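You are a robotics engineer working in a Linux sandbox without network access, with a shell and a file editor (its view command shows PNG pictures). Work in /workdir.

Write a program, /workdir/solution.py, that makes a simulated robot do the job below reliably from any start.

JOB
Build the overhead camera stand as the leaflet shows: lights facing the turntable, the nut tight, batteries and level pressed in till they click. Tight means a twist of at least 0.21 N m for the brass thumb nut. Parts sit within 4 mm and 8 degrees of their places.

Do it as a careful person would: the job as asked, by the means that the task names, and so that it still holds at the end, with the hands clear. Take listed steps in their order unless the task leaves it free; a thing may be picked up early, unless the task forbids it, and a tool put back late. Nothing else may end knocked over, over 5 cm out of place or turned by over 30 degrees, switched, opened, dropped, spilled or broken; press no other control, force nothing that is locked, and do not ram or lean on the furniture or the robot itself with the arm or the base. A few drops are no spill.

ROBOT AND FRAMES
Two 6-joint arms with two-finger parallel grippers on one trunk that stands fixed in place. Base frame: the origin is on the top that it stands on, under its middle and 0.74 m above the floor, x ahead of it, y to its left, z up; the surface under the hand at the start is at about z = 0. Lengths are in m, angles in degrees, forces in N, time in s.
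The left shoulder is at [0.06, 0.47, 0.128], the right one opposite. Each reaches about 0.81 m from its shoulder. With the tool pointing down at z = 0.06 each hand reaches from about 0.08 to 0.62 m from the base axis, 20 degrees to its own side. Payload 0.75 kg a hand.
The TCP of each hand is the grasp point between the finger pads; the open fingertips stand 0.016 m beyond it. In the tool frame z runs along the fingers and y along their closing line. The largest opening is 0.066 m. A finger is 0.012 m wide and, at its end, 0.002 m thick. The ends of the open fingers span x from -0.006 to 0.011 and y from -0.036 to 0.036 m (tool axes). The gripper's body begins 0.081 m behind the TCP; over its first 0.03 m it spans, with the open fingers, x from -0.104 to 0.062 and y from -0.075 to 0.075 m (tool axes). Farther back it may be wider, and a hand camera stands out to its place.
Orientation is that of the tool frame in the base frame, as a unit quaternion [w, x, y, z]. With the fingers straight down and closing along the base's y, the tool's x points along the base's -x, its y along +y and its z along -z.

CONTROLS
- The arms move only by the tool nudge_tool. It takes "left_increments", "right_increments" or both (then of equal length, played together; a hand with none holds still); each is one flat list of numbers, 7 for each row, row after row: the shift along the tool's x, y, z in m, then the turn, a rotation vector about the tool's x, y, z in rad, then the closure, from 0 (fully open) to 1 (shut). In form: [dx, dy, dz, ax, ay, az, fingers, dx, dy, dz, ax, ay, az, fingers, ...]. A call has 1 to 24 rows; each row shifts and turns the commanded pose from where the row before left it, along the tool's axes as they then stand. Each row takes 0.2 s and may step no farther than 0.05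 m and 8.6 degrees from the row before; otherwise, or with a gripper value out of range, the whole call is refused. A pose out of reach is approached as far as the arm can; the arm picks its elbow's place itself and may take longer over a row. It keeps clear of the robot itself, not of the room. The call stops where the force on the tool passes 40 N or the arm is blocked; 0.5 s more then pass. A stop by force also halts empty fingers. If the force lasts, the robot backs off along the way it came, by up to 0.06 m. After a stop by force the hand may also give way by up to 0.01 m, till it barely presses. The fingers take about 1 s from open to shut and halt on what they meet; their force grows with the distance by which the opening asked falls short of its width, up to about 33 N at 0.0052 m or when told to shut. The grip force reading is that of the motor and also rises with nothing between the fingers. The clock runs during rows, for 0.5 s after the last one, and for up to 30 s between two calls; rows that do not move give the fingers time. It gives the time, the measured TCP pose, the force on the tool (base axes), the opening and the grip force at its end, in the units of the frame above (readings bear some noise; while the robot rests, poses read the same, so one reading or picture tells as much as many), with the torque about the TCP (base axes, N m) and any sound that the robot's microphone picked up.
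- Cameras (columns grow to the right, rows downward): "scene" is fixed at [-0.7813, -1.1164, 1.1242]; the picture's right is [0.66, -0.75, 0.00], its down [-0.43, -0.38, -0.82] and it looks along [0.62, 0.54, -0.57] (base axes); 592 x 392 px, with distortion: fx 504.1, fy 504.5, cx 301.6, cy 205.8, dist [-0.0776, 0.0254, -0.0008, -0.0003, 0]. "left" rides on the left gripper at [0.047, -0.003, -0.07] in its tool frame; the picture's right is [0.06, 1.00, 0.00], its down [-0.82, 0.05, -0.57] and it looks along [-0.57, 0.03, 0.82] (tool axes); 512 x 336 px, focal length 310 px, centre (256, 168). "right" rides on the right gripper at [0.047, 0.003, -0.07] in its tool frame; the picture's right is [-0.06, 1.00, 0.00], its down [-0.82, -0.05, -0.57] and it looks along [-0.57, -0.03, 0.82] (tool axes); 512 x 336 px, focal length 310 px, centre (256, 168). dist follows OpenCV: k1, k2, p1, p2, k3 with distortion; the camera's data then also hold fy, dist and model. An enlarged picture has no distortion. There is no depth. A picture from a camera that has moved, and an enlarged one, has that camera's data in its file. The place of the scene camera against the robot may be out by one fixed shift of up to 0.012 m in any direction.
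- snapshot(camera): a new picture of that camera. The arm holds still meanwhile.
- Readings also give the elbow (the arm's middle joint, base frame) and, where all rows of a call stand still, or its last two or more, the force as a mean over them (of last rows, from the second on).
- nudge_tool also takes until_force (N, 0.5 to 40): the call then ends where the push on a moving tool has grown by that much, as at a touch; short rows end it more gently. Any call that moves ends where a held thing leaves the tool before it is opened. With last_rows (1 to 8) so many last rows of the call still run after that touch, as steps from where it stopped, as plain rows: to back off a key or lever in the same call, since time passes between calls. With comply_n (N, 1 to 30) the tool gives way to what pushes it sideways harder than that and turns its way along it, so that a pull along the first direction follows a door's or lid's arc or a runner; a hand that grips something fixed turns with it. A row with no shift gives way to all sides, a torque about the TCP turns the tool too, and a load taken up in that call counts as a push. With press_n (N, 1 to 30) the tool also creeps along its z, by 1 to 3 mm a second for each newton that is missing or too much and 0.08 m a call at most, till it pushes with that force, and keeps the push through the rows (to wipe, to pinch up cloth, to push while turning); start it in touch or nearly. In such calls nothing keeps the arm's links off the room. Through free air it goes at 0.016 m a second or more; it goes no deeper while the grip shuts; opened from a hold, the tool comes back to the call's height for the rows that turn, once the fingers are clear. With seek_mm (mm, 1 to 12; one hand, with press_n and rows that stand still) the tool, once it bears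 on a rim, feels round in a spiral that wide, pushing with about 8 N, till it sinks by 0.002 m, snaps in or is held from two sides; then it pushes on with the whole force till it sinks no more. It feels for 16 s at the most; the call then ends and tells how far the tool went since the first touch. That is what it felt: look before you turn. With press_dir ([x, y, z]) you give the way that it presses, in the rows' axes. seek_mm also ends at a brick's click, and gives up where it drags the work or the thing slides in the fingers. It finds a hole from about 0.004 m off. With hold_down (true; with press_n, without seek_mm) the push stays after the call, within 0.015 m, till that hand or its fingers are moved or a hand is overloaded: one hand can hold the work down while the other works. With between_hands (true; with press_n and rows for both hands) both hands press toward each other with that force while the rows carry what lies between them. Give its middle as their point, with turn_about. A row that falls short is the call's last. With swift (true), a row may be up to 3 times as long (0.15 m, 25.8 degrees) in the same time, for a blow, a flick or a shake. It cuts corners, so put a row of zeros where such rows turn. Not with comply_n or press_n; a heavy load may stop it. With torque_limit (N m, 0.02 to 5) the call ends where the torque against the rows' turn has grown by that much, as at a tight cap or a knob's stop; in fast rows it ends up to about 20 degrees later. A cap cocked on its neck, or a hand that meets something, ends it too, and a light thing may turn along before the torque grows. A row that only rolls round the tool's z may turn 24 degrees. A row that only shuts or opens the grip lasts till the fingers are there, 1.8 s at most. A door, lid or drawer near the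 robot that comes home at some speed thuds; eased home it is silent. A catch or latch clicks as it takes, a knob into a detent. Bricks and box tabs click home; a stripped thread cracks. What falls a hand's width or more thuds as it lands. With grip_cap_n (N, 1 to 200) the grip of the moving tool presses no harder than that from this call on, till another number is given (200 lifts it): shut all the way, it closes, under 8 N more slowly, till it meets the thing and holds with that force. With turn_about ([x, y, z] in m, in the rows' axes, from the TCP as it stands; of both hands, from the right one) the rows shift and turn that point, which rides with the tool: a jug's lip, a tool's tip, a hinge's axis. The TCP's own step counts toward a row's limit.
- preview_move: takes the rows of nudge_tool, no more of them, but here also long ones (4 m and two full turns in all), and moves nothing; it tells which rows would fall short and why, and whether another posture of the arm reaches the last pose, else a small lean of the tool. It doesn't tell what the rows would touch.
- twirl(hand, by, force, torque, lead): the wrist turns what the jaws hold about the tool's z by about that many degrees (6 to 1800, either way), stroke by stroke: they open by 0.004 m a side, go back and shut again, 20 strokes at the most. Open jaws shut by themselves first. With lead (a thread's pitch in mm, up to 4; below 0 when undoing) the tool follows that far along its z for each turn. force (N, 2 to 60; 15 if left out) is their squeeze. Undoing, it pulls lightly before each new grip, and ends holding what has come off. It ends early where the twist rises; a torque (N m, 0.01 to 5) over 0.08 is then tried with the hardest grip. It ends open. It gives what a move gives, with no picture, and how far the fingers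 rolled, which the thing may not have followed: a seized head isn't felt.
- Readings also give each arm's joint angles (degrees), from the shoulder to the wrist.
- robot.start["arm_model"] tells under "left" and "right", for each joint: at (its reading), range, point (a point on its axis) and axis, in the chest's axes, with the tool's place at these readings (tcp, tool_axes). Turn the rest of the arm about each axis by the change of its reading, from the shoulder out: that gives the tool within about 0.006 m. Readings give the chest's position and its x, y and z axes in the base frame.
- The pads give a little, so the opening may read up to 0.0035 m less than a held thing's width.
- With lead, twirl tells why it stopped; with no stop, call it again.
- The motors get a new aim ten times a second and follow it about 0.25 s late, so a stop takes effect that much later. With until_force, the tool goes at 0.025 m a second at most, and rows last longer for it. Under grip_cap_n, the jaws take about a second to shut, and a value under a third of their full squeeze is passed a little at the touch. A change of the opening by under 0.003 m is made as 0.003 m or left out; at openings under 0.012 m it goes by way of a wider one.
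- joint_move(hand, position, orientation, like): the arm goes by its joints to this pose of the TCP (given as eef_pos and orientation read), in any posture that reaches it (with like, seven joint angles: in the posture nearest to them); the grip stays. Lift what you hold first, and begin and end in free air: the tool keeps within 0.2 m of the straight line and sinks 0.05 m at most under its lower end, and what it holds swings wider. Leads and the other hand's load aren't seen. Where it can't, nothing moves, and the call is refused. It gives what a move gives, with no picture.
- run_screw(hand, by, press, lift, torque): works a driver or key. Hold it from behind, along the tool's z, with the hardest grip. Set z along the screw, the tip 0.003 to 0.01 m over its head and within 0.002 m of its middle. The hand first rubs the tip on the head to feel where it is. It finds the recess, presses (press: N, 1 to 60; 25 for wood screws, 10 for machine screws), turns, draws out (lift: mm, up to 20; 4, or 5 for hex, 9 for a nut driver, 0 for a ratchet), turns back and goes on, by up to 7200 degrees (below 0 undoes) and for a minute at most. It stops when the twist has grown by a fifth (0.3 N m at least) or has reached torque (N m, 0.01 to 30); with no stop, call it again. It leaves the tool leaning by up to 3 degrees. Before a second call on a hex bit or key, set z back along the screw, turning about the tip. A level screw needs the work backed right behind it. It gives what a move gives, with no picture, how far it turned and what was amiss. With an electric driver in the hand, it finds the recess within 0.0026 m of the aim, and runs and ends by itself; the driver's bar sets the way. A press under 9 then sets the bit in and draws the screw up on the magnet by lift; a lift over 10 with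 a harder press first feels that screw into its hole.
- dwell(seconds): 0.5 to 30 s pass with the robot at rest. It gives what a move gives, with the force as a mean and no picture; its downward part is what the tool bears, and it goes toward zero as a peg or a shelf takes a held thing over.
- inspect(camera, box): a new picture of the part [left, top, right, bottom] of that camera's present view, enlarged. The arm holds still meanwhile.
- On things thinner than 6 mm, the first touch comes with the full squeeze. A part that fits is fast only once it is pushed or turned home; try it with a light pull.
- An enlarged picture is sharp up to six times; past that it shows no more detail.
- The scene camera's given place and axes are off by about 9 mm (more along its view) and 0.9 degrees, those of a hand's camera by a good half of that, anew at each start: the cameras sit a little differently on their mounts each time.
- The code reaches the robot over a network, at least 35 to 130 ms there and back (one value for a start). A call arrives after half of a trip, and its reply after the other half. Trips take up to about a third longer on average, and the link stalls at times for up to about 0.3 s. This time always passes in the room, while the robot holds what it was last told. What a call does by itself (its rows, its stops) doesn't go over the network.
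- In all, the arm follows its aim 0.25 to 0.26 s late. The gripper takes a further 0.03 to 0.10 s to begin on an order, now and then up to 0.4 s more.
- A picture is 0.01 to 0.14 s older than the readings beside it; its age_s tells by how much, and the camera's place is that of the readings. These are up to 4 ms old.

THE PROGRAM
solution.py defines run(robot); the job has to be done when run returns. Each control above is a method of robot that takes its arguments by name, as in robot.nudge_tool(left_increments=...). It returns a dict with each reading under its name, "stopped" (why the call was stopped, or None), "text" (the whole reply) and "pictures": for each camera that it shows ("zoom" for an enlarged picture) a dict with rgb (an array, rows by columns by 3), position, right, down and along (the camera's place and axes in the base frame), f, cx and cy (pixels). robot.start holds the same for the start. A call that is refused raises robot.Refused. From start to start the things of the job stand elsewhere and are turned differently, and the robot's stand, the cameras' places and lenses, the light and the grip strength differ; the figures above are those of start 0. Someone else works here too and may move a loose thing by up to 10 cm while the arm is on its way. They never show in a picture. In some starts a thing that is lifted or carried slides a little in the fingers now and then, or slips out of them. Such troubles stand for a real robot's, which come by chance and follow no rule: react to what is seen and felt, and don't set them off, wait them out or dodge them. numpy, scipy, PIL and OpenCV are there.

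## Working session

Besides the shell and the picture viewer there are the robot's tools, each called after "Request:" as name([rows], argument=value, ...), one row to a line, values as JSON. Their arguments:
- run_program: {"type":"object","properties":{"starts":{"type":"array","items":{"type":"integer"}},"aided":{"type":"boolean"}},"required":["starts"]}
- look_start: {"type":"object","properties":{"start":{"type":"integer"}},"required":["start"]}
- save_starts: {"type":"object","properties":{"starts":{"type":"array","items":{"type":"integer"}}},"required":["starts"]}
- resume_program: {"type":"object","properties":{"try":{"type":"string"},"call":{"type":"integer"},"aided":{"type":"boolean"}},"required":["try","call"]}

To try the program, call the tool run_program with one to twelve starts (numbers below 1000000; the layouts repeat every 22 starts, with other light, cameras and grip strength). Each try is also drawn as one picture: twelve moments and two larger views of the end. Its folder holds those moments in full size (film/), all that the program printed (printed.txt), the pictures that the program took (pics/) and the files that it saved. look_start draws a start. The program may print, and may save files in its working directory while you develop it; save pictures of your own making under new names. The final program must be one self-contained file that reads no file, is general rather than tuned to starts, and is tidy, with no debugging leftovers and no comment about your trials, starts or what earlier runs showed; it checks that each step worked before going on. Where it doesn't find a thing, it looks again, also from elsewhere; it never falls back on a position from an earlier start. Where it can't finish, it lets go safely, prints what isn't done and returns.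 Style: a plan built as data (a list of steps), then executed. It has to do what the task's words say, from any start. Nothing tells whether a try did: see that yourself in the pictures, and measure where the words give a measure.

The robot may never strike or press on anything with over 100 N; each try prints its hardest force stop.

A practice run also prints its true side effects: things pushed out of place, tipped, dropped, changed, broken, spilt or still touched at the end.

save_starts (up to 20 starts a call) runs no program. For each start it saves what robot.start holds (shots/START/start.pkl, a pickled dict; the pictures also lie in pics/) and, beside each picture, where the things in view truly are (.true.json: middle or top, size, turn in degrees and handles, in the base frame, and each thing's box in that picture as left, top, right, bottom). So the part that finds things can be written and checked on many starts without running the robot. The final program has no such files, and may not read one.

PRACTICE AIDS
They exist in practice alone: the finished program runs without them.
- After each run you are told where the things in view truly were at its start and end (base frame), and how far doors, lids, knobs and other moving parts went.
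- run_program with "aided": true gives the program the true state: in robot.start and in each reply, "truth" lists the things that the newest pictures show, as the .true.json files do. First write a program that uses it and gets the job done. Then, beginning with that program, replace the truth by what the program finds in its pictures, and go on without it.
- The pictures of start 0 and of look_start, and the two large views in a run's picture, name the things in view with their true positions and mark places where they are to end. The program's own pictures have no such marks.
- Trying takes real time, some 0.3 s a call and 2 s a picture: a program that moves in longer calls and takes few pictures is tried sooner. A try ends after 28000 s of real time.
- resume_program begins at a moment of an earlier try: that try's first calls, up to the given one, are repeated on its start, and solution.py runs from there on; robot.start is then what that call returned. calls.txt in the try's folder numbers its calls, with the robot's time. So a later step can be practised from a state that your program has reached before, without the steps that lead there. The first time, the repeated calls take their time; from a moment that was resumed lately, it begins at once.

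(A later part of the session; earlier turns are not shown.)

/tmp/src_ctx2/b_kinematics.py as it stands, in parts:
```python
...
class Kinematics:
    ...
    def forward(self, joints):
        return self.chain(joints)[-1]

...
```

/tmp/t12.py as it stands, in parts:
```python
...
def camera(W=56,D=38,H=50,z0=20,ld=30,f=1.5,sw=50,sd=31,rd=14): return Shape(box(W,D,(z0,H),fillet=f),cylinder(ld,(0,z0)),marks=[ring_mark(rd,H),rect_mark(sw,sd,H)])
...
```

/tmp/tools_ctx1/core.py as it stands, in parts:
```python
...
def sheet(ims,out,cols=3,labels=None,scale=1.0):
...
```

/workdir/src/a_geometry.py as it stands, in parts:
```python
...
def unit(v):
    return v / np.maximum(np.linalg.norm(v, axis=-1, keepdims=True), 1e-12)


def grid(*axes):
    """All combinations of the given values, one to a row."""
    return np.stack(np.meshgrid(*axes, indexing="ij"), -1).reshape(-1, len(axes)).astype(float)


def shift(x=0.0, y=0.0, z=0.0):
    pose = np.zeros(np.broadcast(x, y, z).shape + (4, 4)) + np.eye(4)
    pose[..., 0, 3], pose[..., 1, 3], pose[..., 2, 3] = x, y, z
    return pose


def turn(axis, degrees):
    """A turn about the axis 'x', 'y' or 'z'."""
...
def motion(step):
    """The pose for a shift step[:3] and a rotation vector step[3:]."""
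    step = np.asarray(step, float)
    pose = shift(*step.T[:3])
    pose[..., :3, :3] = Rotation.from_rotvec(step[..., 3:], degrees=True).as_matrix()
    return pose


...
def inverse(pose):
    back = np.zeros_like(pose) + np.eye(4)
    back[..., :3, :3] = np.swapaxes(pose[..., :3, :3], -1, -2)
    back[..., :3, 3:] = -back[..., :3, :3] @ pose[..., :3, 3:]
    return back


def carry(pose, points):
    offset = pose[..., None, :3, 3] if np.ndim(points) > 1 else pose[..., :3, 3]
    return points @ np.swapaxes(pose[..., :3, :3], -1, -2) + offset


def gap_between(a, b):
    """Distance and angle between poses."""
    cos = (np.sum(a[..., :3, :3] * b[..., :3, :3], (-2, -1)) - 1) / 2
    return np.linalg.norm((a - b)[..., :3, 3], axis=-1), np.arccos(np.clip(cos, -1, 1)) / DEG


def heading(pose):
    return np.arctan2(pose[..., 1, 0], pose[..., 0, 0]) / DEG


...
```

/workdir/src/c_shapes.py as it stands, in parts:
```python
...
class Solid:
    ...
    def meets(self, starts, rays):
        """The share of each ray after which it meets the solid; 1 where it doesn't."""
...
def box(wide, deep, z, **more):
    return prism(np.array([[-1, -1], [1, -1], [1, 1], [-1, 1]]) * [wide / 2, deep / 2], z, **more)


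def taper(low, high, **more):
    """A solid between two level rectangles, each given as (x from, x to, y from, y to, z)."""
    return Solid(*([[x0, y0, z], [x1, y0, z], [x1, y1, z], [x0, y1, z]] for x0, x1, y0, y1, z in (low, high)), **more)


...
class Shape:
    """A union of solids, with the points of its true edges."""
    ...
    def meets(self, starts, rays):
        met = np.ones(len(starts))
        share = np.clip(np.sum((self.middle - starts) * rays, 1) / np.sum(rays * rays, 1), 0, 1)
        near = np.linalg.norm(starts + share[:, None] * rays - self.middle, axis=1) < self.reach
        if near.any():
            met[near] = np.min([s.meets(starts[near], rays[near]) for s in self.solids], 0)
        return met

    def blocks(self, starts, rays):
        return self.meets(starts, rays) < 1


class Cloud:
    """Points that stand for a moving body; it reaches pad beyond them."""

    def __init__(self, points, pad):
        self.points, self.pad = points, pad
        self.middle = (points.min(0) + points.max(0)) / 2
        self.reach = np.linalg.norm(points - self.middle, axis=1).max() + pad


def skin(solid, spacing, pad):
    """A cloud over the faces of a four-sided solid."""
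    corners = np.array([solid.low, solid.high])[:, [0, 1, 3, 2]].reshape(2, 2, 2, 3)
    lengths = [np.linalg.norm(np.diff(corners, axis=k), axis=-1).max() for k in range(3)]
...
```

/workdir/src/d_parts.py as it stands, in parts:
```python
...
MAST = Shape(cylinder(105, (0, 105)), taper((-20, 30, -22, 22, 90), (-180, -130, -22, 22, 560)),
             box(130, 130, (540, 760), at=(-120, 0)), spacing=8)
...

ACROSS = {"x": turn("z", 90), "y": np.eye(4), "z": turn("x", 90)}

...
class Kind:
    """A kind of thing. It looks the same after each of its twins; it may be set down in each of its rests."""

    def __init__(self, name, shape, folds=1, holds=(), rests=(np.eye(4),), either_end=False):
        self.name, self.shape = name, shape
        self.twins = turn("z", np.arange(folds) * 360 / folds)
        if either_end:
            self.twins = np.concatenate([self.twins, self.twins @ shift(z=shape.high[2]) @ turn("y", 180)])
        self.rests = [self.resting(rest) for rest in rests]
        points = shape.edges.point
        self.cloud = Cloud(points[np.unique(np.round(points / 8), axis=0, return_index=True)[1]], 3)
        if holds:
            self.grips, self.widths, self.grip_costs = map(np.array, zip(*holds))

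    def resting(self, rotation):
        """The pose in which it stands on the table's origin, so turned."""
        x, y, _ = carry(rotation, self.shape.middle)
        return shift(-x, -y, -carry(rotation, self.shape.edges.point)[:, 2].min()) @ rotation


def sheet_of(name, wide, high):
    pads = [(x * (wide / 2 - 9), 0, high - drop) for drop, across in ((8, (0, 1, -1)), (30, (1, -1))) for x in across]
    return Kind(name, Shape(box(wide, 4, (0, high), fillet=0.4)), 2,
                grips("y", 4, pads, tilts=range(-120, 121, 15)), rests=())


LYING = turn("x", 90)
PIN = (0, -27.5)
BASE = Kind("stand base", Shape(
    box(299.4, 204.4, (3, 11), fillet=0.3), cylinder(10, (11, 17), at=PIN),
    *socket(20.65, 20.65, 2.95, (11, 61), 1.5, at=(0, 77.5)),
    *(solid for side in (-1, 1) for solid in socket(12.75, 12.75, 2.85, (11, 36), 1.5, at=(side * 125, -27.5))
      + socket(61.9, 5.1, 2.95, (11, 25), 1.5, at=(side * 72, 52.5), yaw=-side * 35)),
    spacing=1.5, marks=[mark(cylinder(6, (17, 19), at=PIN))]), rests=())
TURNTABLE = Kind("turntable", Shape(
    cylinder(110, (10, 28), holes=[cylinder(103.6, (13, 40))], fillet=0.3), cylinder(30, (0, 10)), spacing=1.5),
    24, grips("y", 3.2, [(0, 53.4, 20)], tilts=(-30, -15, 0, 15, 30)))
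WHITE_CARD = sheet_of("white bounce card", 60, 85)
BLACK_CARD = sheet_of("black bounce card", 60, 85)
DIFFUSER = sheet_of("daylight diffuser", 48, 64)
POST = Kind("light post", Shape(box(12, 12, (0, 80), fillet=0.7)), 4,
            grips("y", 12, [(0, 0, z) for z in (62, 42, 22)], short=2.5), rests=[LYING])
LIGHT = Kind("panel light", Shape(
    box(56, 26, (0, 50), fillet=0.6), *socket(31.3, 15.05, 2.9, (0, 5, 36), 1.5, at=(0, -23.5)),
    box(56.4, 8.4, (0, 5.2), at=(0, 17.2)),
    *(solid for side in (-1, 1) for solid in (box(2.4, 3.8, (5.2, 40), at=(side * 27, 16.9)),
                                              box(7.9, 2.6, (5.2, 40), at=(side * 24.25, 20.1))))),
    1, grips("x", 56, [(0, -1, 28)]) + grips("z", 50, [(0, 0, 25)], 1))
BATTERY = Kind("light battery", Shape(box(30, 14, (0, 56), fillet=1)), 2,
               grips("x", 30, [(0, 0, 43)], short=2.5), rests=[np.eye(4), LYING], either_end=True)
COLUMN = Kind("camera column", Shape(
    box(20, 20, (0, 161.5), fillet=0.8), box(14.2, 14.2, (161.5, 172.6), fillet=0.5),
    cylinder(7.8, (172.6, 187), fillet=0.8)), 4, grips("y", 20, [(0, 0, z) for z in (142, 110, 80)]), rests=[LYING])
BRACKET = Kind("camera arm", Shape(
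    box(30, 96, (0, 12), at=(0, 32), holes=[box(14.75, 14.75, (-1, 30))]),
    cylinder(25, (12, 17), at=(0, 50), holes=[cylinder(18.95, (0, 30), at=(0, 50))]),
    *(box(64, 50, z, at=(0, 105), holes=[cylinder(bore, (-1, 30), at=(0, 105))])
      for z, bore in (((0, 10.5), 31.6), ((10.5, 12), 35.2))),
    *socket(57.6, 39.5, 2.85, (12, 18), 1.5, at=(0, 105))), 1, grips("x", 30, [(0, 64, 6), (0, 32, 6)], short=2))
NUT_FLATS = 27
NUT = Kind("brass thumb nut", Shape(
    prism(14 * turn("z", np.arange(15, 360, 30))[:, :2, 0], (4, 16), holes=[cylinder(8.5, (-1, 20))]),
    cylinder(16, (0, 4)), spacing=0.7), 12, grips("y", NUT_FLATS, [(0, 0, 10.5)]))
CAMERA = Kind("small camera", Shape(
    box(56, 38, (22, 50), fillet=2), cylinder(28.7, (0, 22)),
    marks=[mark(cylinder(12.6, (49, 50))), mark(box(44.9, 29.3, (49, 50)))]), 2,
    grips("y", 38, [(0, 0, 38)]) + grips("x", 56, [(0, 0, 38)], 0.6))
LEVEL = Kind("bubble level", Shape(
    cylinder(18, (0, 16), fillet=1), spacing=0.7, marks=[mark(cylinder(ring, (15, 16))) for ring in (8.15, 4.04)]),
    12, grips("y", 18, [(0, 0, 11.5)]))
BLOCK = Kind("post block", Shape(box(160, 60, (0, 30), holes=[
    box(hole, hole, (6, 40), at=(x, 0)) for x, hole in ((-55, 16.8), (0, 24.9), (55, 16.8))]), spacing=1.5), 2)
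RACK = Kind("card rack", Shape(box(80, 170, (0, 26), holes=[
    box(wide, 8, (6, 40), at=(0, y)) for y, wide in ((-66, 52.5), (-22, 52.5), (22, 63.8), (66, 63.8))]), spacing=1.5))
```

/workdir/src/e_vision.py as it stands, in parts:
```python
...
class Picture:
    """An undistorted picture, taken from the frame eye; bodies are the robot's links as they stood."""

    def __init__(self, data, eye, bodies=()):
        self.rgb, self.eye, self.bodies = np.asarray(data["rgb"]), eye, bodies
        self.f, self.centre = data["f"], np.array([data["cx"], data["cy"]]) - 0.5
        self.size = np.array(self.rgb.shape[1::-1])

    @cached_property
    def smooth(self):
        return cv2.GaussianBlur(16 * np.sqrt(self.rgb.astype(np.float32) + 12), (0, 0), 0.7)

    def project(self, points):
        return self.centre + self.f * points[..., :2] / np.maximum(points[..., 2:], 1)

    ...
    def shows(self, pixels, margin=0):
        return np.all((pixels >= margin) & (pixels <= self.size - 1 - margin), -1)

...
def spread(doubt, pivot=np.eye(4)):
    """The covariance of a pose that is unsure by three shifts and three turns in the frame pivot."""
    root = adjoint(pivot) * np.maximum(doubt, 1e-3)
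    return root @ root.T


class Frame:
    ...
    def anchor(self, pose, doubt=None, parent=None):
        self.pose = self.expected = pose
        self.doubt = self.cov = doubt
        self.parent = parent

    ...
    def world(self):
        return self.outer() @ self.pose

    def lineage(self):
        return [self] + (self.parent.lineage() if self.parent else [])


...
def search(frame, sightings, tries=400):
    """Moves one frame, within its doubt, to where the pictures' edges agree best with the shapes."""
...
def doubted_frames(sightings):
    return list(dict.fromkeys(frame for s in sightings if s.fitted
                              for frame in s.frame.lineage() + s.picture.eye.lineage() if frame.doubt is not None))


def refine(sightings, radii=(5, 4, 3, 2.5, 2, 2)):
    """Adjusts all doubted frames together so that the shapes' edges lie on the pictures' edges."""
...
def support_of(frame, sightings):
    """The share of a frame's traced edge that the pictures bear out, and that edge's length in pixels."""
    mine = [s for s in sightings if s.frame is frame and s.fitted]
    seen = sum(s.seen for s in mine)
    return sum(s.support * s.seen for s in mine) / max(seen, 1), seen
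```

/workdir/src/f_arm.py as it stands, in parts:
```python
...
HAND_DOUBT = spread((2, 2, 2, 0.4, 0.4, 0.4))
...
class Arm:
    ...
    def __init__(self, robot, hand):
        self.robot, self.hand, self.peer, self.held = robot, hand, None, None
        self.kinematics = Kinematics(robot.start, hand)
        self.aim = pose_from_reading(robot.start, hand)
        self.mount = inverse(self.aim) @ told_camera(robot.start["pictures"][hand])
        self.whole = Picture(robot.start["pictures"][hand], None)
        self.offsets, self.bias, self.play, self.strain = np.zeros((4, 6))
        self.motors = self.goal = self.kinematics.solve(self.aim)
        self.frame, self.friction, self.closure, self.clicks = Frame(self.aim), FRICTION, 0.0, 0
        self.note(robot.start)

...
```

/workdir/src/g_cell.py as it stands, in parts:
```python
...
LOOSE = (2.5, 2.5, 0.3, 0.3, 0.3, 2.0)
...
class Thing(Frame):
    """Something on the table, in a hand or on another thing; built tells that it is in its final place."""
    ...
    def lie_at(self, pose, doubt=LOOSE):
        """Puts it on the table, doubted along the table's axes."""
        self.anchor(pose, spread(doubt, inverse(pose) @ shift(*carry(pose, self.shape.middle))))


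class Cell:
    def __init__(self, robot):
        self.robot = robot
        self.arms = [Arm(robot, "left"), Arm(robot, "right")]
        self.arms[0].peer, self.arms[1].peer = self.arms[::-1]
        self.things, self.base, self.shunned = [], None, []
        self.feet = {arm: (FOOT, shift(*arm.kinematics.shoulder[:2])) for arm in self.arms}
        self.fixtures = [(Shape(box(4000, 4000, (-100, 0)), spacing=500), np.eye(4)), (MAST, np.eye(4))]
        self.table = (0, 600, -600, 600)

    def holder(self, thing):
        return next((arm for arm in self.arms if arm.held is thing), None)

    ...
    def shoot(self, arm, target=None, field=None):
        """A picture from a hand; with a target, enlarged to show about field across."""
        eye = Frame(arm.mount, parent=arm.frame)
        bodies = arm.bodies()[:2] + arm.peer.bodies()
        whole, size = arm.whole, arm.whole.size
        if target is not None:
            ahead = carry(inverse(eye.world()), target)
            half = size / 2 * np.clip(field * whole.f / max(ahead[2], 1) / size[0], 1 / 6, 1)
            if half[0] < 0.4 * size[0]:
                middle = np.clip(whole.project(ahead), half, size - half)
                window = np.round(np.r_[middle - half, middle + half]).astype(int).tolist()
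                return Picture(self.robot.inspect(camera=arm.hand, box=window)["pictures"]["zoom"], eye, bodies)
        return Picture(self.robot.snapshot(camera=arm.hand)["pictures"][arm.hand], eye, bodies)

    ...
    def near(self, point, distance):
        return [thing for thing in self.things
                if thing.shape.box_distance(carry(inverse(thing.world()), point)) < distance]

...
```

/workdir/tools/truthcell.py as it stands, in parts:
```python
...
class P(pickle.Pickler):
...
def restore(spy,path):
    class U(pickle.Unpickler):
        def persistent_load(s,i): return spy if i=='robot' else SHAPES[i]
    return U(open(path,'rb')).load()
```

View /workdir/pics/sv.png

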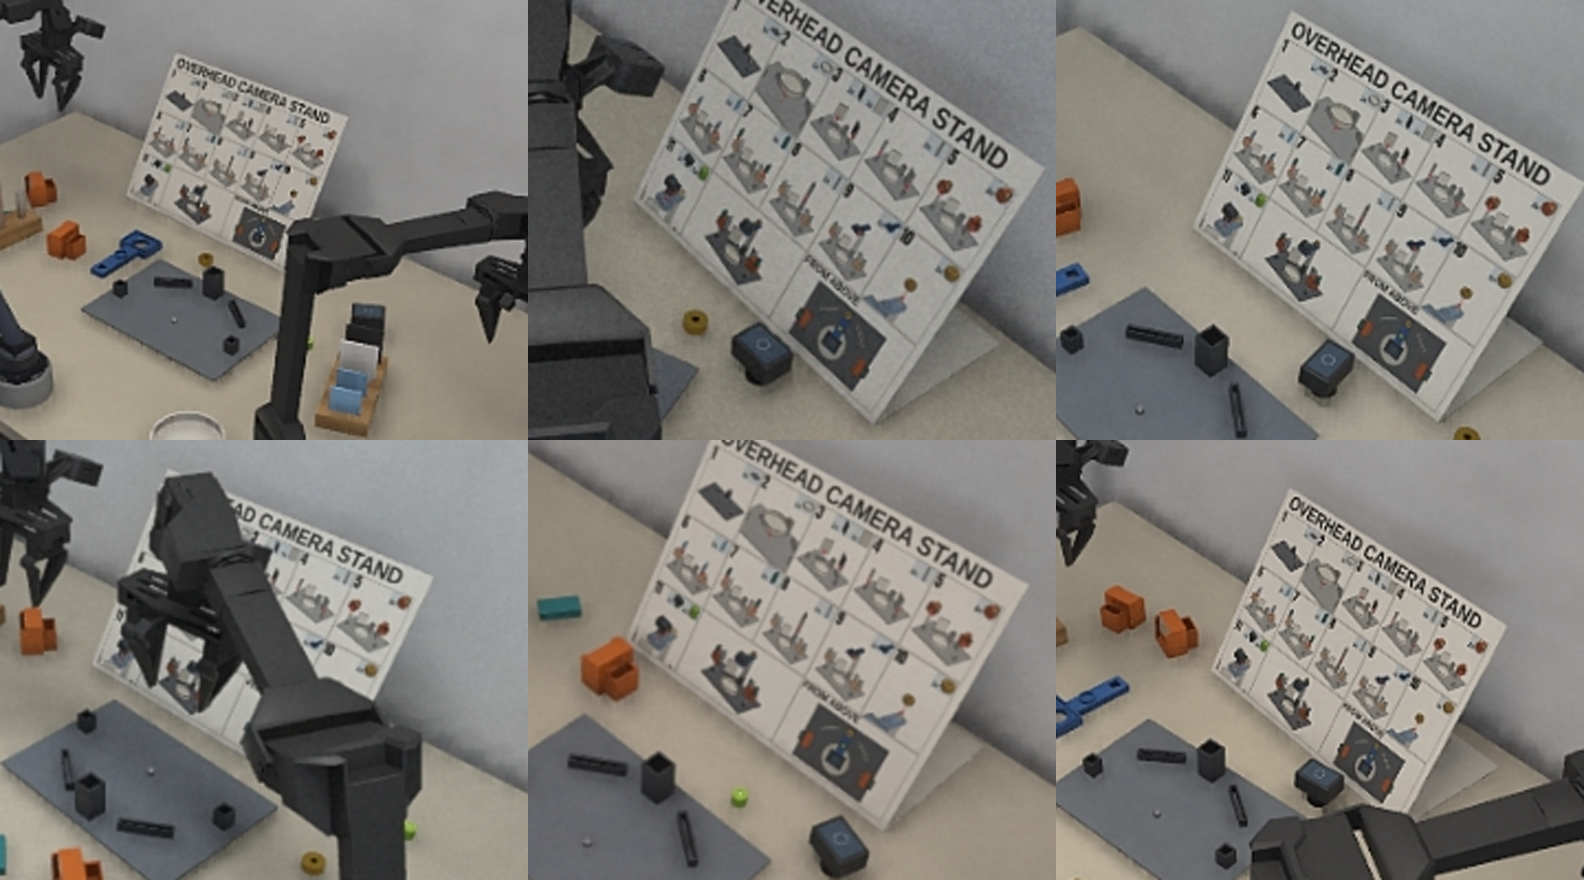

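```bash
cd /workdir/src; mv k_nut.py l_nut.py; mv j_skills.py k_skills.py; mv i_calibration.py j_survey.py; mv h_route.py i_route.py
python - <<'E'
p='/workdir/src/d_parts.py'; s=open(p).read()
s=s.replace('''ACROSS = {"x"''','''# A paint is a mean and a spread of brightness, warmth and greenness, as logarithms relative to the table's colour.
BEIGE = (-0.02, 0.0, 0.004), (0.24, 0.02, 0.012)
SLATE = (-0.38, -0.22, -0.033), (0.22, 0.022, 0.012)
BLACK = (-1.25, -0.15, -0.033), (0.3, 0.055, 0.02)
WHITE = (-0.05, -0.095, -0.017), (0.35, 0.025, 0.012)
STEEL = (-0.35, -0.1, -0.012), (0.4, 0.08, 0.018)
WOOD = (-0.48, 0.38, 0.02), (0.22, 0.08, 0.022)
SKY = (-0.45, -0.48, 0.0), (0.33, 0.08, 0.02)
ORANGE = (-0.65, 0.86, -0.06), (0.35, 0.18, 0.04)
TEAL = (-0.5, -0.68, 0.24), (0.3, 0.14, 0.055)
BLUE = (-0.65, -0.8, -0.06), (0.3, 0.15, 0.025)
BRASS = (-0.4, 0.82, 0.27), (0.5, 0.24, 0.06)
SCREEN = (-0.6, -0.39, -0.03), (0.25, 0.055, 0.015)
LIME = (-0.2, 0.46, 0.45), (0.28, 0.15, 0.11)

ACROSS = {"x"''')
s=s.replace('def __init__(self, name, shape, folds=1,','def __init__(self, name, paints, shape, folds=1,').replace('self.name, self.shape = name, shape','self.name, self.paints, self.shape = name, paints, shape')
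s=s.replace('def sheet_of(name, wide, high)','def sheet_of(name, paint, wide, high)').replace('return Kind(name, Shape(','return Kind(name, [paint], Shape(')
for n,pt in (('stand base','[SLATE, BLACK]'),('turntable','[WHITE]'),('light post','[STEEL]'),('panel light','[ORANGE]'),('light battery','[TEAL]'),('camera column','[STEEL]'),('camera arm','[BLUE]'),('brass thumb nut','[BRASS]'),('small camera','[BLACK, SCREEN]'),('bubble level','[LIME]'),('post block','[WOOD]'),('card rack','[WOOD]'),('white bounce card','WHITE'),('black bounce card','BLACK'),('daylight diffuser','SKY')):
    assert f'("{n}", ' in s; s=s.replace(f'("{n}", ',f'("{n}", {pt}, ')
s+='''LEAFLET = Kind("leaflet", [WHITE], Shape(taper((-210, 210, 0, 3, 0), (-210, 210, 135, 138, 265)),
                                         box(420, 180, (0, 2), at=(0, 93)), spacing=4))
'''
open(p,'w').write(s)
p='/workdir/src/c_shapes.py'; s=open(p).read()
s=s.replace('''    def blocks(self, starts, rays):
        return self.meets(starts, rays) < 1
''','''    def blocks(self, starts, rays):
        return self.meets(starts, rays) < 1

    @cached_property
    def patches(self):
        """Points spread over the surface, and for each the area that it stands for, as an outward vector."""
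        size, points, areas = self.high - self.low, [], []
        counts = np.ceil(size / np.sqrt(size @ np.roll(size, 1) / 70))
        for axis in np.vstack([np.eye(3), -np.eye(3)]):
            cells = np.where(axis, 1, counts)
            starts = self.low + size * ((grid(*map(np.arange, cells)) + 0.5) / cells + axis)
            met = self.meets(starts, np.tile(-2 * axis * size, (len(starts), 1)))
            points += list((starts - 2 * met[:, None] * axis * size)[met < 1])
            areas += [axis * np.prod(np.where(axis, 1, size / cells))] * np.sum(met < 1)
        return np.array(points), np.array(areas)
''')
open(p,'w').write(s)
p='/workdir/src/e_vision.py'; s=open(p).read()
s=s.replace('''taken from the frame eye; bodies are the robot's links as they stood."""

    def __init__(self, data, eye, bodies=()):
        self.rgb, self.eye, self.bodies = np.asarray(data["rgb"]), eye, bodies''','''taken by an arm from the frame eye; bodies are the robot's links as they stood."""

    def __init__(self, data, arm, eye, bodies=()):
        self.rgb, self.arm, self.eye, self.bodies = np.asarray(data["rgb"]), arm, eye, bodies''')
open(p,'w').write(s)
p='/workdir/src/f_arm.py'; s=open(p).read()
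s=s.replace('self.whole = Picture(robot.start["pictures"][hand], None)','self.whole, self.table_tone = Picture(robot.start["pictures"][hand], self, None), np.zeros(3)')
open(p,'w').write(s)
p='/workdir/src/g_cell.py'; s=open(p).read()
s=s.replace('["zoom"], eye, bodies)','["zoom"], arm, eye, bodies)').replace('[arm.hand], eye, bodies)','[arm.hand], arm, eye, bodies)')
s=s.replace('''        self.fixtures = [(Shape(box(4000, 4000, (-100, 0)), spacing=500), np.eye(4)), (MAST, np.eye(4))]
        self.table = (0, 600, -600, 600)
''','''        self.set_table(-2000, 2000, -2000, 2000)

    def set_table(self, *edges):
        """Gives the table's edges, back, front, right and left. Beyond the last three there may be walls."""
        self.table = x0, x1, y0, y1 = edges
        blocks = [(x0, x1, y0, y1, -100, 0), (x1, x1 + 100, y0, y1, 0, 1200),
                  (-600, x1, y0 - 100, y0, 0, 1200), (-600, x1, y1, y1 + 100, 0, 1200)]
        shapes = [Shape(taper((*sides, low), (*sides, high)), spacing=500) for *sides, low, high in blocks]
        self.fixtures = [(shape, np.eye(4)) for shape in shapes + [MAST]]
''')
s=s.replace('''    def holder(self, thing):''','''    def family(self, thing):
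        """A thing with all that it carries."""
        return [each for each in self.things if thing in each.lineage()]

    def holder(self, thing):''')
open(p,'w').write(s)
E
cat > h_find.py <<'E'
# ---------------------------------------------------------------- finding things by their colours and outlines

FAR = 2000.0
FACES_DOWN = np.array([np.eye(4), *turn("x", [90, 180, 270]), *turn("y", [90, 270])])


def likelihood(tones, paints):
    return sum(np.exp(-0.5 * np.sum(((tones - mean) / width) ** 2, -1)) / (15.7 * np.prod(width)) for mean, width in paints)


class Evidence:
    """What the colours of a picture, at half its size, say for a thing and against the scene as far as it is known."""

    def __init__(self, cell, picture, without=()):
        self.picture, self.eye = picture, picture.eye.world()
        small = np.log(cv2.resize(picture.rgb.astype(np.float32), None, fx=0.5, fy=0.5, interpolation=cv2.INTER_AREA) + 10)
        self.tones = (small @ [[1 / 3, 1, -0.5], [1 / 3, 0, 1], [1 / 3, -1, -0.5]] - picture.arm.table_tone).astype(np.float32)
        self.depth, self.known = np.full((2, *small.shape[:2]), [[[FAR]], [[1e9]]], np.float32)
        self.add(*cell.fixtures[0], [BEIGE])
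        for shape, pose in cell.fixtures[1:] + list(cell.feet.values()):
            self.add(shape, pose)
        for shape, frame in picture.bodies:
            self.add(shape, frame.world())
        for thing in cell.things:
            if thing not in without:
                self.explain(thing)

    def add(self, shape, pose, paints=None):
        """Puts a shape into the known scene. Without paints, it may show any colour."""
        camera, (rows, columns) = inverse(pose) @ self.eye, self.depth.shape
        corners = carry(inverse(camera), shape.corners)
        if corners[:, 2].max() < 0:
            return
        ends = self.picture.project(corners) / 2 if corners[:, 2].min() > 1 else np.array([[0, 0], [columns, rows]])
        (left, top), (right, bottom) = np.clip([ends.min(0), ends.max(0) + 1], 0, [columns, rows]).astype(int)
        pixels = grid(range(top, bottom), range(left, right))
        rays = FAR * self.picture.rays(2 * pixels[:, ::-1] + 0.5) @ camera[:3, :3].T
        depth = FAR * shape.meets(np.broadcast_to(camera[:3, 3], rays.shape), rays)
        nearer = depth < self.depth[top:bottom, left:right].ravel()
        at = tuple(pixels[nearer].astype(int).T)
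        self.depth[at], self.known[at] = depth[nearer], likelihood(self.tones[at], paints) if paints else 1e9

    def explain(self, thing):
        self.add(thing.shape, thing.world(), None if thing.kind is LEAFLET else thing.kind.paints)

    def odds(self, paints):
        """For each pixel, from 1 where only the paints account for it to -1 where only the known scene does."""
        own = likelihood(self.tones, paints)
        return np.where(self.known < 1e9, (own - self.known) / (own + self.known + 0.3), 0).astype(np.float32)

    def lookup(self, ahead):
        """For points in the camera's frame: their pixels, and whether they are in sight."""
        pixels = self.picture.project(ahead)
        column, row = np.moveaxis((np.clip(pixels, 0, self.picture.size - 2) / 2 + 0.25).astype(int), -1, 0)
        return (row, column), self.picture.shows(pixels) & (ahead[..., 2] > 10) & (ahead[..., 2] < self.depth[row, column] + 6)

    def at(self, points):
        return self.lookup(carry(inverse(self.eye), points))


def table_points(cell, pitch, height):
    x0, x1, y0, y1 = cell.table
    return np.stack(np.meshgrid(np.arange(x0, x1, pitch), np.arange(y0, y1, pitch), height, indexing="ij"), -1)[:, :, 0]


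def spots(cell, kind, evidence, height):
    """The places on the table where a kind's colours show most, unaccounted for."""
    points, heat, count = table_points(cell, 5, height), 0, 1
    for each in evidence:
        pixels, shown = each.at(points)
        heat, count = heat + shown * np.maximum(each.odds(kind.paints)[pixels], -0.1), count + shown
    heat = cv2.GaussianBlur(heat / np.sqrt(count), (0, 0), np.median(kind.shape.high - kind.shape.low) / 15)
    while heat.max() > 0.08:
        spot = points[np.unravel_index(np.argmax(heat), heat.shape)]
        yield spot
        heat[np.linalg.norm(points - spot, axis=-1) < kind.shape.reach + 20] = 0


class Silhouette:
    """Rates poses of a thing and all that it carries by the evidence that they cover."""

    def __init__(self, family, evidence):
        self.layers = []
        for each in evidence:
            for thing in family:
                local, (points, areas) = inverse(family[0].world()) @ thing.world(), thing.shape.patches
                odds = cv2.GaussianBlur(each.odds(thing.kind.paints), (0, 0), 1)
                self.layers.append((each, odds, carry(local, points), areas @ local[:3, :3].T))

    def rate(self, poses):
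        """For each pose, the area in its favour less the area against it, and all the area in sight."""
        score = total = 0
        for each, odds, points, areas in self.layers:
            seen_from = inverse(each.eye) @ poses
            pixels, shown = each.lookup(carry(seen_from, points))
            facing = shown * np.maximum(unit(inverse(seen_from)[:, :3, 3] - points.mean(0)) @ areas.T, 0)
            score, total = score + np.sum(facing * odds[pixels], 1), total + facing.sum(1)
        return score, total

    def climb(self, poses, middle, doubt, brood=36):
        """Improves each pose by ever smaller random steps about its middle, and drops the hopeless ones."""
        def stepped(poses, steps):
            centres = shift(*carry(poses, middle).T)
            return centres @ motion(steps) @ inverse(centres) @ poses

        rng = np.random.default_rng(0)
        for round_ in range(15):
            steps = 0.8 ** round_ * np.array(doubt) * rng.standard_normal((len(poses), brood, 6))
            scores = self.rate(stepped(np.repeat(poses, brood, 0), steps.reshape(-1, 6)))[0].reshape(-1, brood)
            poses = stepped(poses, np.take_along_axis(steps, np.argsort(-scores, 1)[:, :4, None], 1).mean(1))
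            poses = poses[scores.max(1) >= scores.max() - (1 - round_ / 18) * abs(scores.max())]
        return poses[np.argsort(-self.rate(poses)[0])]


def distinct(kind, poses):
    kept = []
    for pose in poses:
        if all(gap_between(pose @ kind.twins, other)[1].min() > 20 for other in kept):
            kept.append(pose)
    return kept


def locate(cell, thing, evidence, spot, rests, tumbled=False):
    """Fits a thing near a spot, from each of the rests; a tumbled one may lie anyhow. Tells whether it is there."""
    family, shape = cell.family(thing), thing.shape
    around = spot + 0.7 * shape.reach * turn("z", np.arange(0, 360, 30))[:, :3, 0]
    evidence = sorted(evidence, key=lambda each: -each.at(around)[1].sum() - 6 * each.at(spot)[1])[:4]
    poses = shift(*spot[:2]) @ np.array([turn("z", yaw) @ rest for rest in rests for yaw in range(0, 360, 90 if tumbled else 45)])
    wide = 0.4 * shape.reach + 4
    silhouette = Silhouette(family, evidence)
    if tumbled:
        poses[:, 2, 3] += max(spot[2] - 10, 0)
    poses = silhouette.climb(poses, shape.middle, (wide, wide, wide / 2, 15, 15, 25) if tumbled else (wide, wide, 0, 0, 0, 16))
    score, total = silhouette.rate(poses)
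    if score[0] < 0.25 * total[0] + 40:
        return False
    wanted = family + [each for each in cell.near(spot, 100 + shape.reach) if each not in family]
    sightings = cell.sightings([each.picture for each in evidence], wanted)
    frames, outcomes = doubted_frames(sightings), []
    before = [frame.pose for frame in frames]
    for pose in distinct(thing.kind, poses[score > 0.8 * score[0]])[:6]:
        for frame, was in zip(frames, before):
            frame.pose = was
        size = 1.5 + shape.reach / 40
        thing.lie_at(pose, (size, size, 2, 5, 5, 5) if tumbled else (size, size, 0.3, 0.3, 0.3, 4))
        search(thing, sightings, 250)
        refine(sightings, (4, 3, 2.5, 2))
        support, seen = np.transpose([support_of(each, sightings) for each in family])
        outcomes.append(((support - 0.55) @ seen, [frame.pose for frame in frames], thing.pose))
    merit, poses, pose = max(outcomes, key=lambda outcome: outcome[0])
    for frame, now in zip(frames, poses if merit > 0 else before):
        frame.pose = now
    thing.lie_at(pose, (2, 2, 1.5, 3, 3, 3) if tumbled else LOOSE)
    return merit > 0
E
cat >> j_survey.py <<'E'


# ---------------------------------------------------------------- the first look round

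LOOKS = [(3, 168, 85), (30, 168, 85), (57, 168, 85), (84, 168, 85), (110, 168, 85)]  # waist, wrist roll and pitch
STOCK = [(LEAFLET, []), (RACK, [(kind, shift(0, y, 6)) for kind, y in
                                ((DIFFUSER, -66), (DIFFUSER, -22), (WHITE_CARD, 22), (BLACK_CARD, 66))]),
         (BLOCK, [(kind, shift(x, 0, 6)) for kind, x in ((POST, -55), (COLUMN, 0), (POST, 55))]),
         *((kind, []) for kind in (TURNTABLE, BRACKET, LIGHT, LIGHT, BATTERY, BATTERY, CAMERA, NUT, LEVEL))]


def balance(cell, arm, pictures):
    """Learns the table's colour, as an arm's camera shows it, from the most common colour in front of the robot."""
    points, tones = np.c_[grid(range(0, 450, 8), range(-500, 500, 8)), np.zeros(57 * 125)], []
    for evidence in (Evidence(cell, picture) for picture in pictures):
        pixels, shown = evidence.at(points)
        tones += list(evidence.tones[pixels][shown])
    tones = np.array(tones)
    middle = np.median(tones, 0)
    for width in (0.15, 0.07, 0.04):
        middle = np.median(tones[np.linalg.norm((tones - middle)[:, 1:], axis=1) < width], 0)
    arm.table_tone = arm.table_tone + middle


def find_table(cell, pictures):
    """Finds how far the table's colour reaches round the robot."""
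    cell.set_table(-400, 1000, -1100, 1100)
    points, votes = table_points(cell, 10, 0), -0.02
    for evidence in (Evidence(cell, picture) for picture in pictures):
        pixels, shown = evidence.at(points)
        votes = votes + shown * np.where(likelihood(evidence.tones[pixels], [BEIGE]) > 3, 1, -0.5)
    votes, edges = np.clip(votes, -0.5, 1), []
    for profile, places in ((votes[:, 60:160].sum(1), points[:, 0, 0]), (votes[50:90].sum(0), points[0, :, 1])):
        sums = np.cumsum(profile)
        edges += [places[np.argmin(sums[:len(sums) // 2])] + 5, places[np.argmax(sums)] + 5]
    cell.set_table(*edges)
E
cd ..; sed -i 's/^SHAPES=/Picture.arm=None\nSHAPES=/' tools/truthcell.py
cat > /tmp/f1.py <<'E'
import sys,time; sys.path.insert(0,'/workdir/tools')
from truthcell import *
import core
def fresh(k,calibrated=True):
    ref,pics=restore(None,f'/tmp/fit{k}.pkl'); cell=copy(ref); cell.things=[]; cell.set_table(-2000,2000,-2000,2000)
    for a in cell.arms: a.table_tone=np.zeros(3)
    for p in pics:
        p.arm=a=cell.arms[p.hand=='right']; p.eye.parent.anchor(a.kinematics.forward(p.motors+(a.offsets if calibrated else 0)),HAND_DOUBT)
    return ref,cell,pics[:5]+pics[7:12],pics[14:]
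def compare(th,ref):
    c=[]
    for r in ref.things:
        if r.kind is th.kind:
            tw=th.kind.twins if th.kind not in(TURNTABLE,LEVEL) else turn('z',np.arange(0,360,2))
            c.append((np.linalg.norm(th.middle()-r.middle()),gap_between(th.world()@tw,r.world())[1].min()))
    return '%.1f/%.0f'%min(c) if c else str(th.middle().round())+'%.0f'%heading(th.pose)
if __name__=='__main__':
  for k in map(int,sys.argv[1:]):
    ref,cell,sv,cal=fresh(k); t=time.time()
    for a in cell.arms: balance(cell,a,[p for p in sv if p.arm is a])
    find_table(cell,sv); print(k,cell.table,'%.1fs'%(time.time()-t),end=' ')
    ev=[Evidence(cell,p) for p in sv]; print('%.1fs'%(time.time()-t))
    for kind,contents in [(BASE,[])]+STOCK:
        th=Thing(kind,np.eye(4)); cell.things+=[th]+[Thing(c,p,spread((1,1,.3,1.5,1.5,2)),th) for c,p in contents]; t=time.time()
        rests=[BATTERY.resting(LYING)] if kind is BATTERY else [np.eye(4)]; ok=False
        for n,spot in zip(range(3),spots(cell,kind,ev,min(carry(rests[0],kind.shape.middle)[2],25))):
            ok=locate(cell,th,ev,spot,rests)
            if ok: break
        if ok:
            for e in ev:
                for m in cell.family(th): e.explain(m)
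            print('  ',kind.name.split()[-1],n,compare(th,ref),'%.1fs'%(time.time()-t),end=';')
        else: print('  ',kind.name,'NOT FOUND',end=';'); cell.things=[x for x in cell.things if th not in x.lineage()]
    print()
    with open(f'/tmp/found{k}.pkl','wb') as f: P(f).dump((cell,sv,cal))
E
export OMP_NUM_THREADS=1; python /tmp/f1.py 0 1 2 3 4 > /tmp/o1 2>&1 & python /tmp/f1.py 5 6 7 8 9 > /tmp/o2 2>&1; wait; cat /tmp/o1 /tmp/o2
```

```text
0 (np.int64(-75), np.int64(725), np.int64(-725), np.int64(675)) 2.2s 3.4s
   base 0 2.8/0 1.4s;   leaflet 0 [615.  95. 133.]-90 0.8s;   rack 1 1.5/0 4.9s;   block 0 1.7/0 1.3s;   turntable 0 1.3/1 0.6s;   arm 0 2.0/0 0.8s;   light 0 0.4/0 4.2s;   light 0 1.3/0 1.6s;   battery 0 1.2/0 1.2s;   battery 0 1.5/0 0.3s;   camera 0 1.1/0 1.4s;   nut 0 2.6/12 0.7s;   level 0 0.3/0 0.9s;
1 (np.int64(-65), np.int64(735), np.int64(-825), np.int64(575)) 1.7s 2.6s
   base 0 0.8/0 1.4s;   leaflet 2 [ 616. -114.  133.]-93 1.8s;   rack 1 1.1/0 3.5s;   block 0 1.8/0 1.1s;   turntable 0 0.9/1 0.6s;   arm 2 1.2/0 1.7s;   light 0 1.9/0 2.5s;   light 0 1.8/0 1.8s;   battery 0 1.5/0 1.1s;   battery 0 230.1/61 0.6s;   camera 0 0.8/0 0.7s;   nut 0 0.9/14 0.7s;   bubble level NOT FOUND;
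2 (np.int64(-75), np.int64(725), np.int64(-715), np.int64(675)) 1.8s 2.8s
   base 0 2.2/0 1.3s;   leaflet 0 [530. -69. 133.]-87 0.9s;   rack 1 0.5/0 4.0s;   block 0 1.0/0 1.1s;   turntable 0 0.6/0 0.9s;   arm 0 2.1/0 0.9s;   light 0 0.3/1 4.3s;   light 0 0.8/0 5.5s;   battery 0 0.4/0 1.0s;   battery 0 2.0/0 0.4s;   camera 0 1.1/0 0.6s;   nut 0 0.4/0 0.6s;   level 0 0.8/1 1.0s;
3 (np.int64(-65), np.int64(735), np.int64(-765), np.int64(635)) 1.5s 2.3s
   base 0 0.7/0 1.5s;   leaflet 0 [626. -64. 133.]-90 1.0s;   rack 1 1.3/0 3.9s;   block 0 1.0/0 1.2s;   turntable 0 1.1/0 0.7s;   arm 0 0.7/0 0.9s;   light 0 1.4/1 2.3s;   light 0 0.5/1 1.4s;   battery 0 1.5/0 0.4s;   battery 0 1.4/1 0.9s;   camera 0 2.2/0 0.5s;   nut 0 0.7/0 0.6s;   level 0 1.0/0 0.4s;
4 (np.int64(-75), np.int64(725), np.int64(-525), np.int64(875)) 1.6s 2.4s
   base 0 2.1/0 1.4s;   leaflet 0 [628. 172. 133.]-89 0.9s;   rack 0 3.3/0 1.4s;   block 0 2.3/0 0.9s;   turntable 0 2.2/1 0.7s;   arm 0 1.2/0 0.8s;   light 0 0.6/0 2.6s;   light 0 1.0/0 1.6s;   battery 0 263.7/82 0.3s;   battery 0 1.2/0 0.7s;   camera 0 1.2/0 1.1s;   nut 0 1.5/9 0.3s;   level 0 2.7/0 0.6s;
5 (np.int64(-125), np.int64(675), np.int64(-675), np.int64(725)) 1.6s 2.5s
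   base 0 1.2/0 1.4s;   leaflet 1 [565.  50. 132.]-92 1.5s;   rack 1 1.0/0 3.2s;   block 0 0.3/0 1.2s;   turntable 0 0.2/0 0.8s;   arm 0 0.9/0 0.4s;   light 0 0.5/0 2.6s;   light 0 0.2/0 2.2s;   battery 0 0.9/0 0.9s;   battery 0 0.6/0 0.8s;   camera 0 1.1/0 0.7s;   nut 0 1.2/9 0.6s;   level 0 2.1/0 0.4s;
6 (np.int64(-75), np.int64(725), np.int64(-725), np.int64(685)) 1.6s 2.5s
   base 0 1.9/0 1.3s;   leaflet 0 [610. -19. 133.]-89 0.9s;   rack 1 0.9/0 3.7s;   block 0 0.6/0 1.2s;   turntable 0 1.2/0 0.6s;   arm 0 1.0/0 0.8s;   light 0 0.5/0 3.0s;   light 0 0.8/0 1.7s;   battery 0 0.7/0 0.7s;   battery 0 0.4/0 0.9s;   camera 0 1.0/0 1.5s;   nut 0 1.4/5 0.6s;   level 0 1.2/0 0.7s;
7 (np.int64(-75), np.int64(725), np.int64(-675), np.int64(725)) 1.5s 2.3s
   base 0 0.4/0 1.4s;   leaflet 0 [613.   5. 133.]-88 0.9s;   rack 0 0.2/0 2.3s;   block 0 1.1/0 1.0s;   turntable 0 0.3/1 0.8s;   arm 0 0.2/0 0.9s;   light 0 1.5/0 1.6s;   light 0 0.6/0 2.1s;   battery 0 301.4/89 0.8s;   battery 0 3.0/1 0.3s;   camera 0 1.0/0 0.7s;   nut 0 0.9/14 0.5s;   level 0 0.4/1 0.7s;
8 (np.int64(-75), np.int64(725), np.int64(-615), np.int64(785)) 1.6s 2.4s
   base 0 2.1/0 1.4s;   leaflet 0 [618.  90. 133.]-90 0.9s;   rack 0 0.5/0 2.4s;   block 0 1.7/0 1.0s;   turntable 0 0.7/0 0.6s;   arm 0 1.2/0 0.8s;   light 0 1.3/0 2.8s;   light 0 1.0/0 2.8s;   battery 0 272.4/16 0.8s;   battery 0 1.4/0 0.6s;   camera 0 1.1/0 1.3s;   nut 0 0.8/12 0.9s;   level 0 1.2/1 0.7s;
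9 (np.int64(-75), np.int64(725), np.int64(-715), np.int64(685)) 1.6s 2.4s
   base 0 1.8/0 1.4s;   leaflet 2 [620. -44. 133.]-90 1.1s;   rack 1 1.8/0 3.6s;   block 0 0.5/0 1.1s;   turntable 0 0.3/0 0.8s;   arm 0 1.0/0 0.9s;   light 0 0.5/0 2.5s;   light 0 0.3/0 3.1s;   battery 0 172.5/78 0.6s;   battery 0 1.3/0 0.7s;   camera 0 1.4/0 1.9s;   nut 0 0.5/8 0.6s;   level 0 2.6/1 0.5s;
```

```bash
cd /workdir
cat > /tmp/f2.py <<'E'
exec(open('/tmp/f1.py').read().split("if __name__")[0])
cell,sv,cal=restore(None,'/tmp/found1.pkl'); ref,_,_,_=fresh(1)
ev=[Evidence(cell,p) for p in sv]; lv=[t for t in ref.things if t.kind is LEVEL][0]; ims=[]
for e in ev:
    px,sh=e.at(lv.middle())
    if e.picture.shows(e.picture.project(carry(inverse(e.eye),lv.middle()))):
        o=e.odds(LEVEL.paints); print(sh,px,o[px],e.tones[px]); ims+=[e.picture.rgb,cv2.resize(np.dstack([(o*127+128).astype(np.uint8)]*3),None,fx=2,fy=2,interpolation=0)]
print([s for _,s in zip(range(3),spots(cell,LEVEL,ev,8))],lv.middle())
sheet(ims,'sv.png',4,None,.8)
E
OMP_NUM_THREADS=1 python /tmp/f2.py
```

```text
True (np.int64(115), np.int64(97)) 0.00019564464 [ 0.25 -0.03  0.08]
True (np.int64(117), np.int64(135)) 0.005217163 [0.21 0.04 0.14]
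True (np.int64(136), np.int64(167)) 0.97804475 [-0.2   0.43  0.43]
True (np.int64(166), np.int64(189)) 0.9677861 [-0.39  0.54  0.49]
[array([ 295, -380,    8])] [ 296.71 -378.94    7.94]
```

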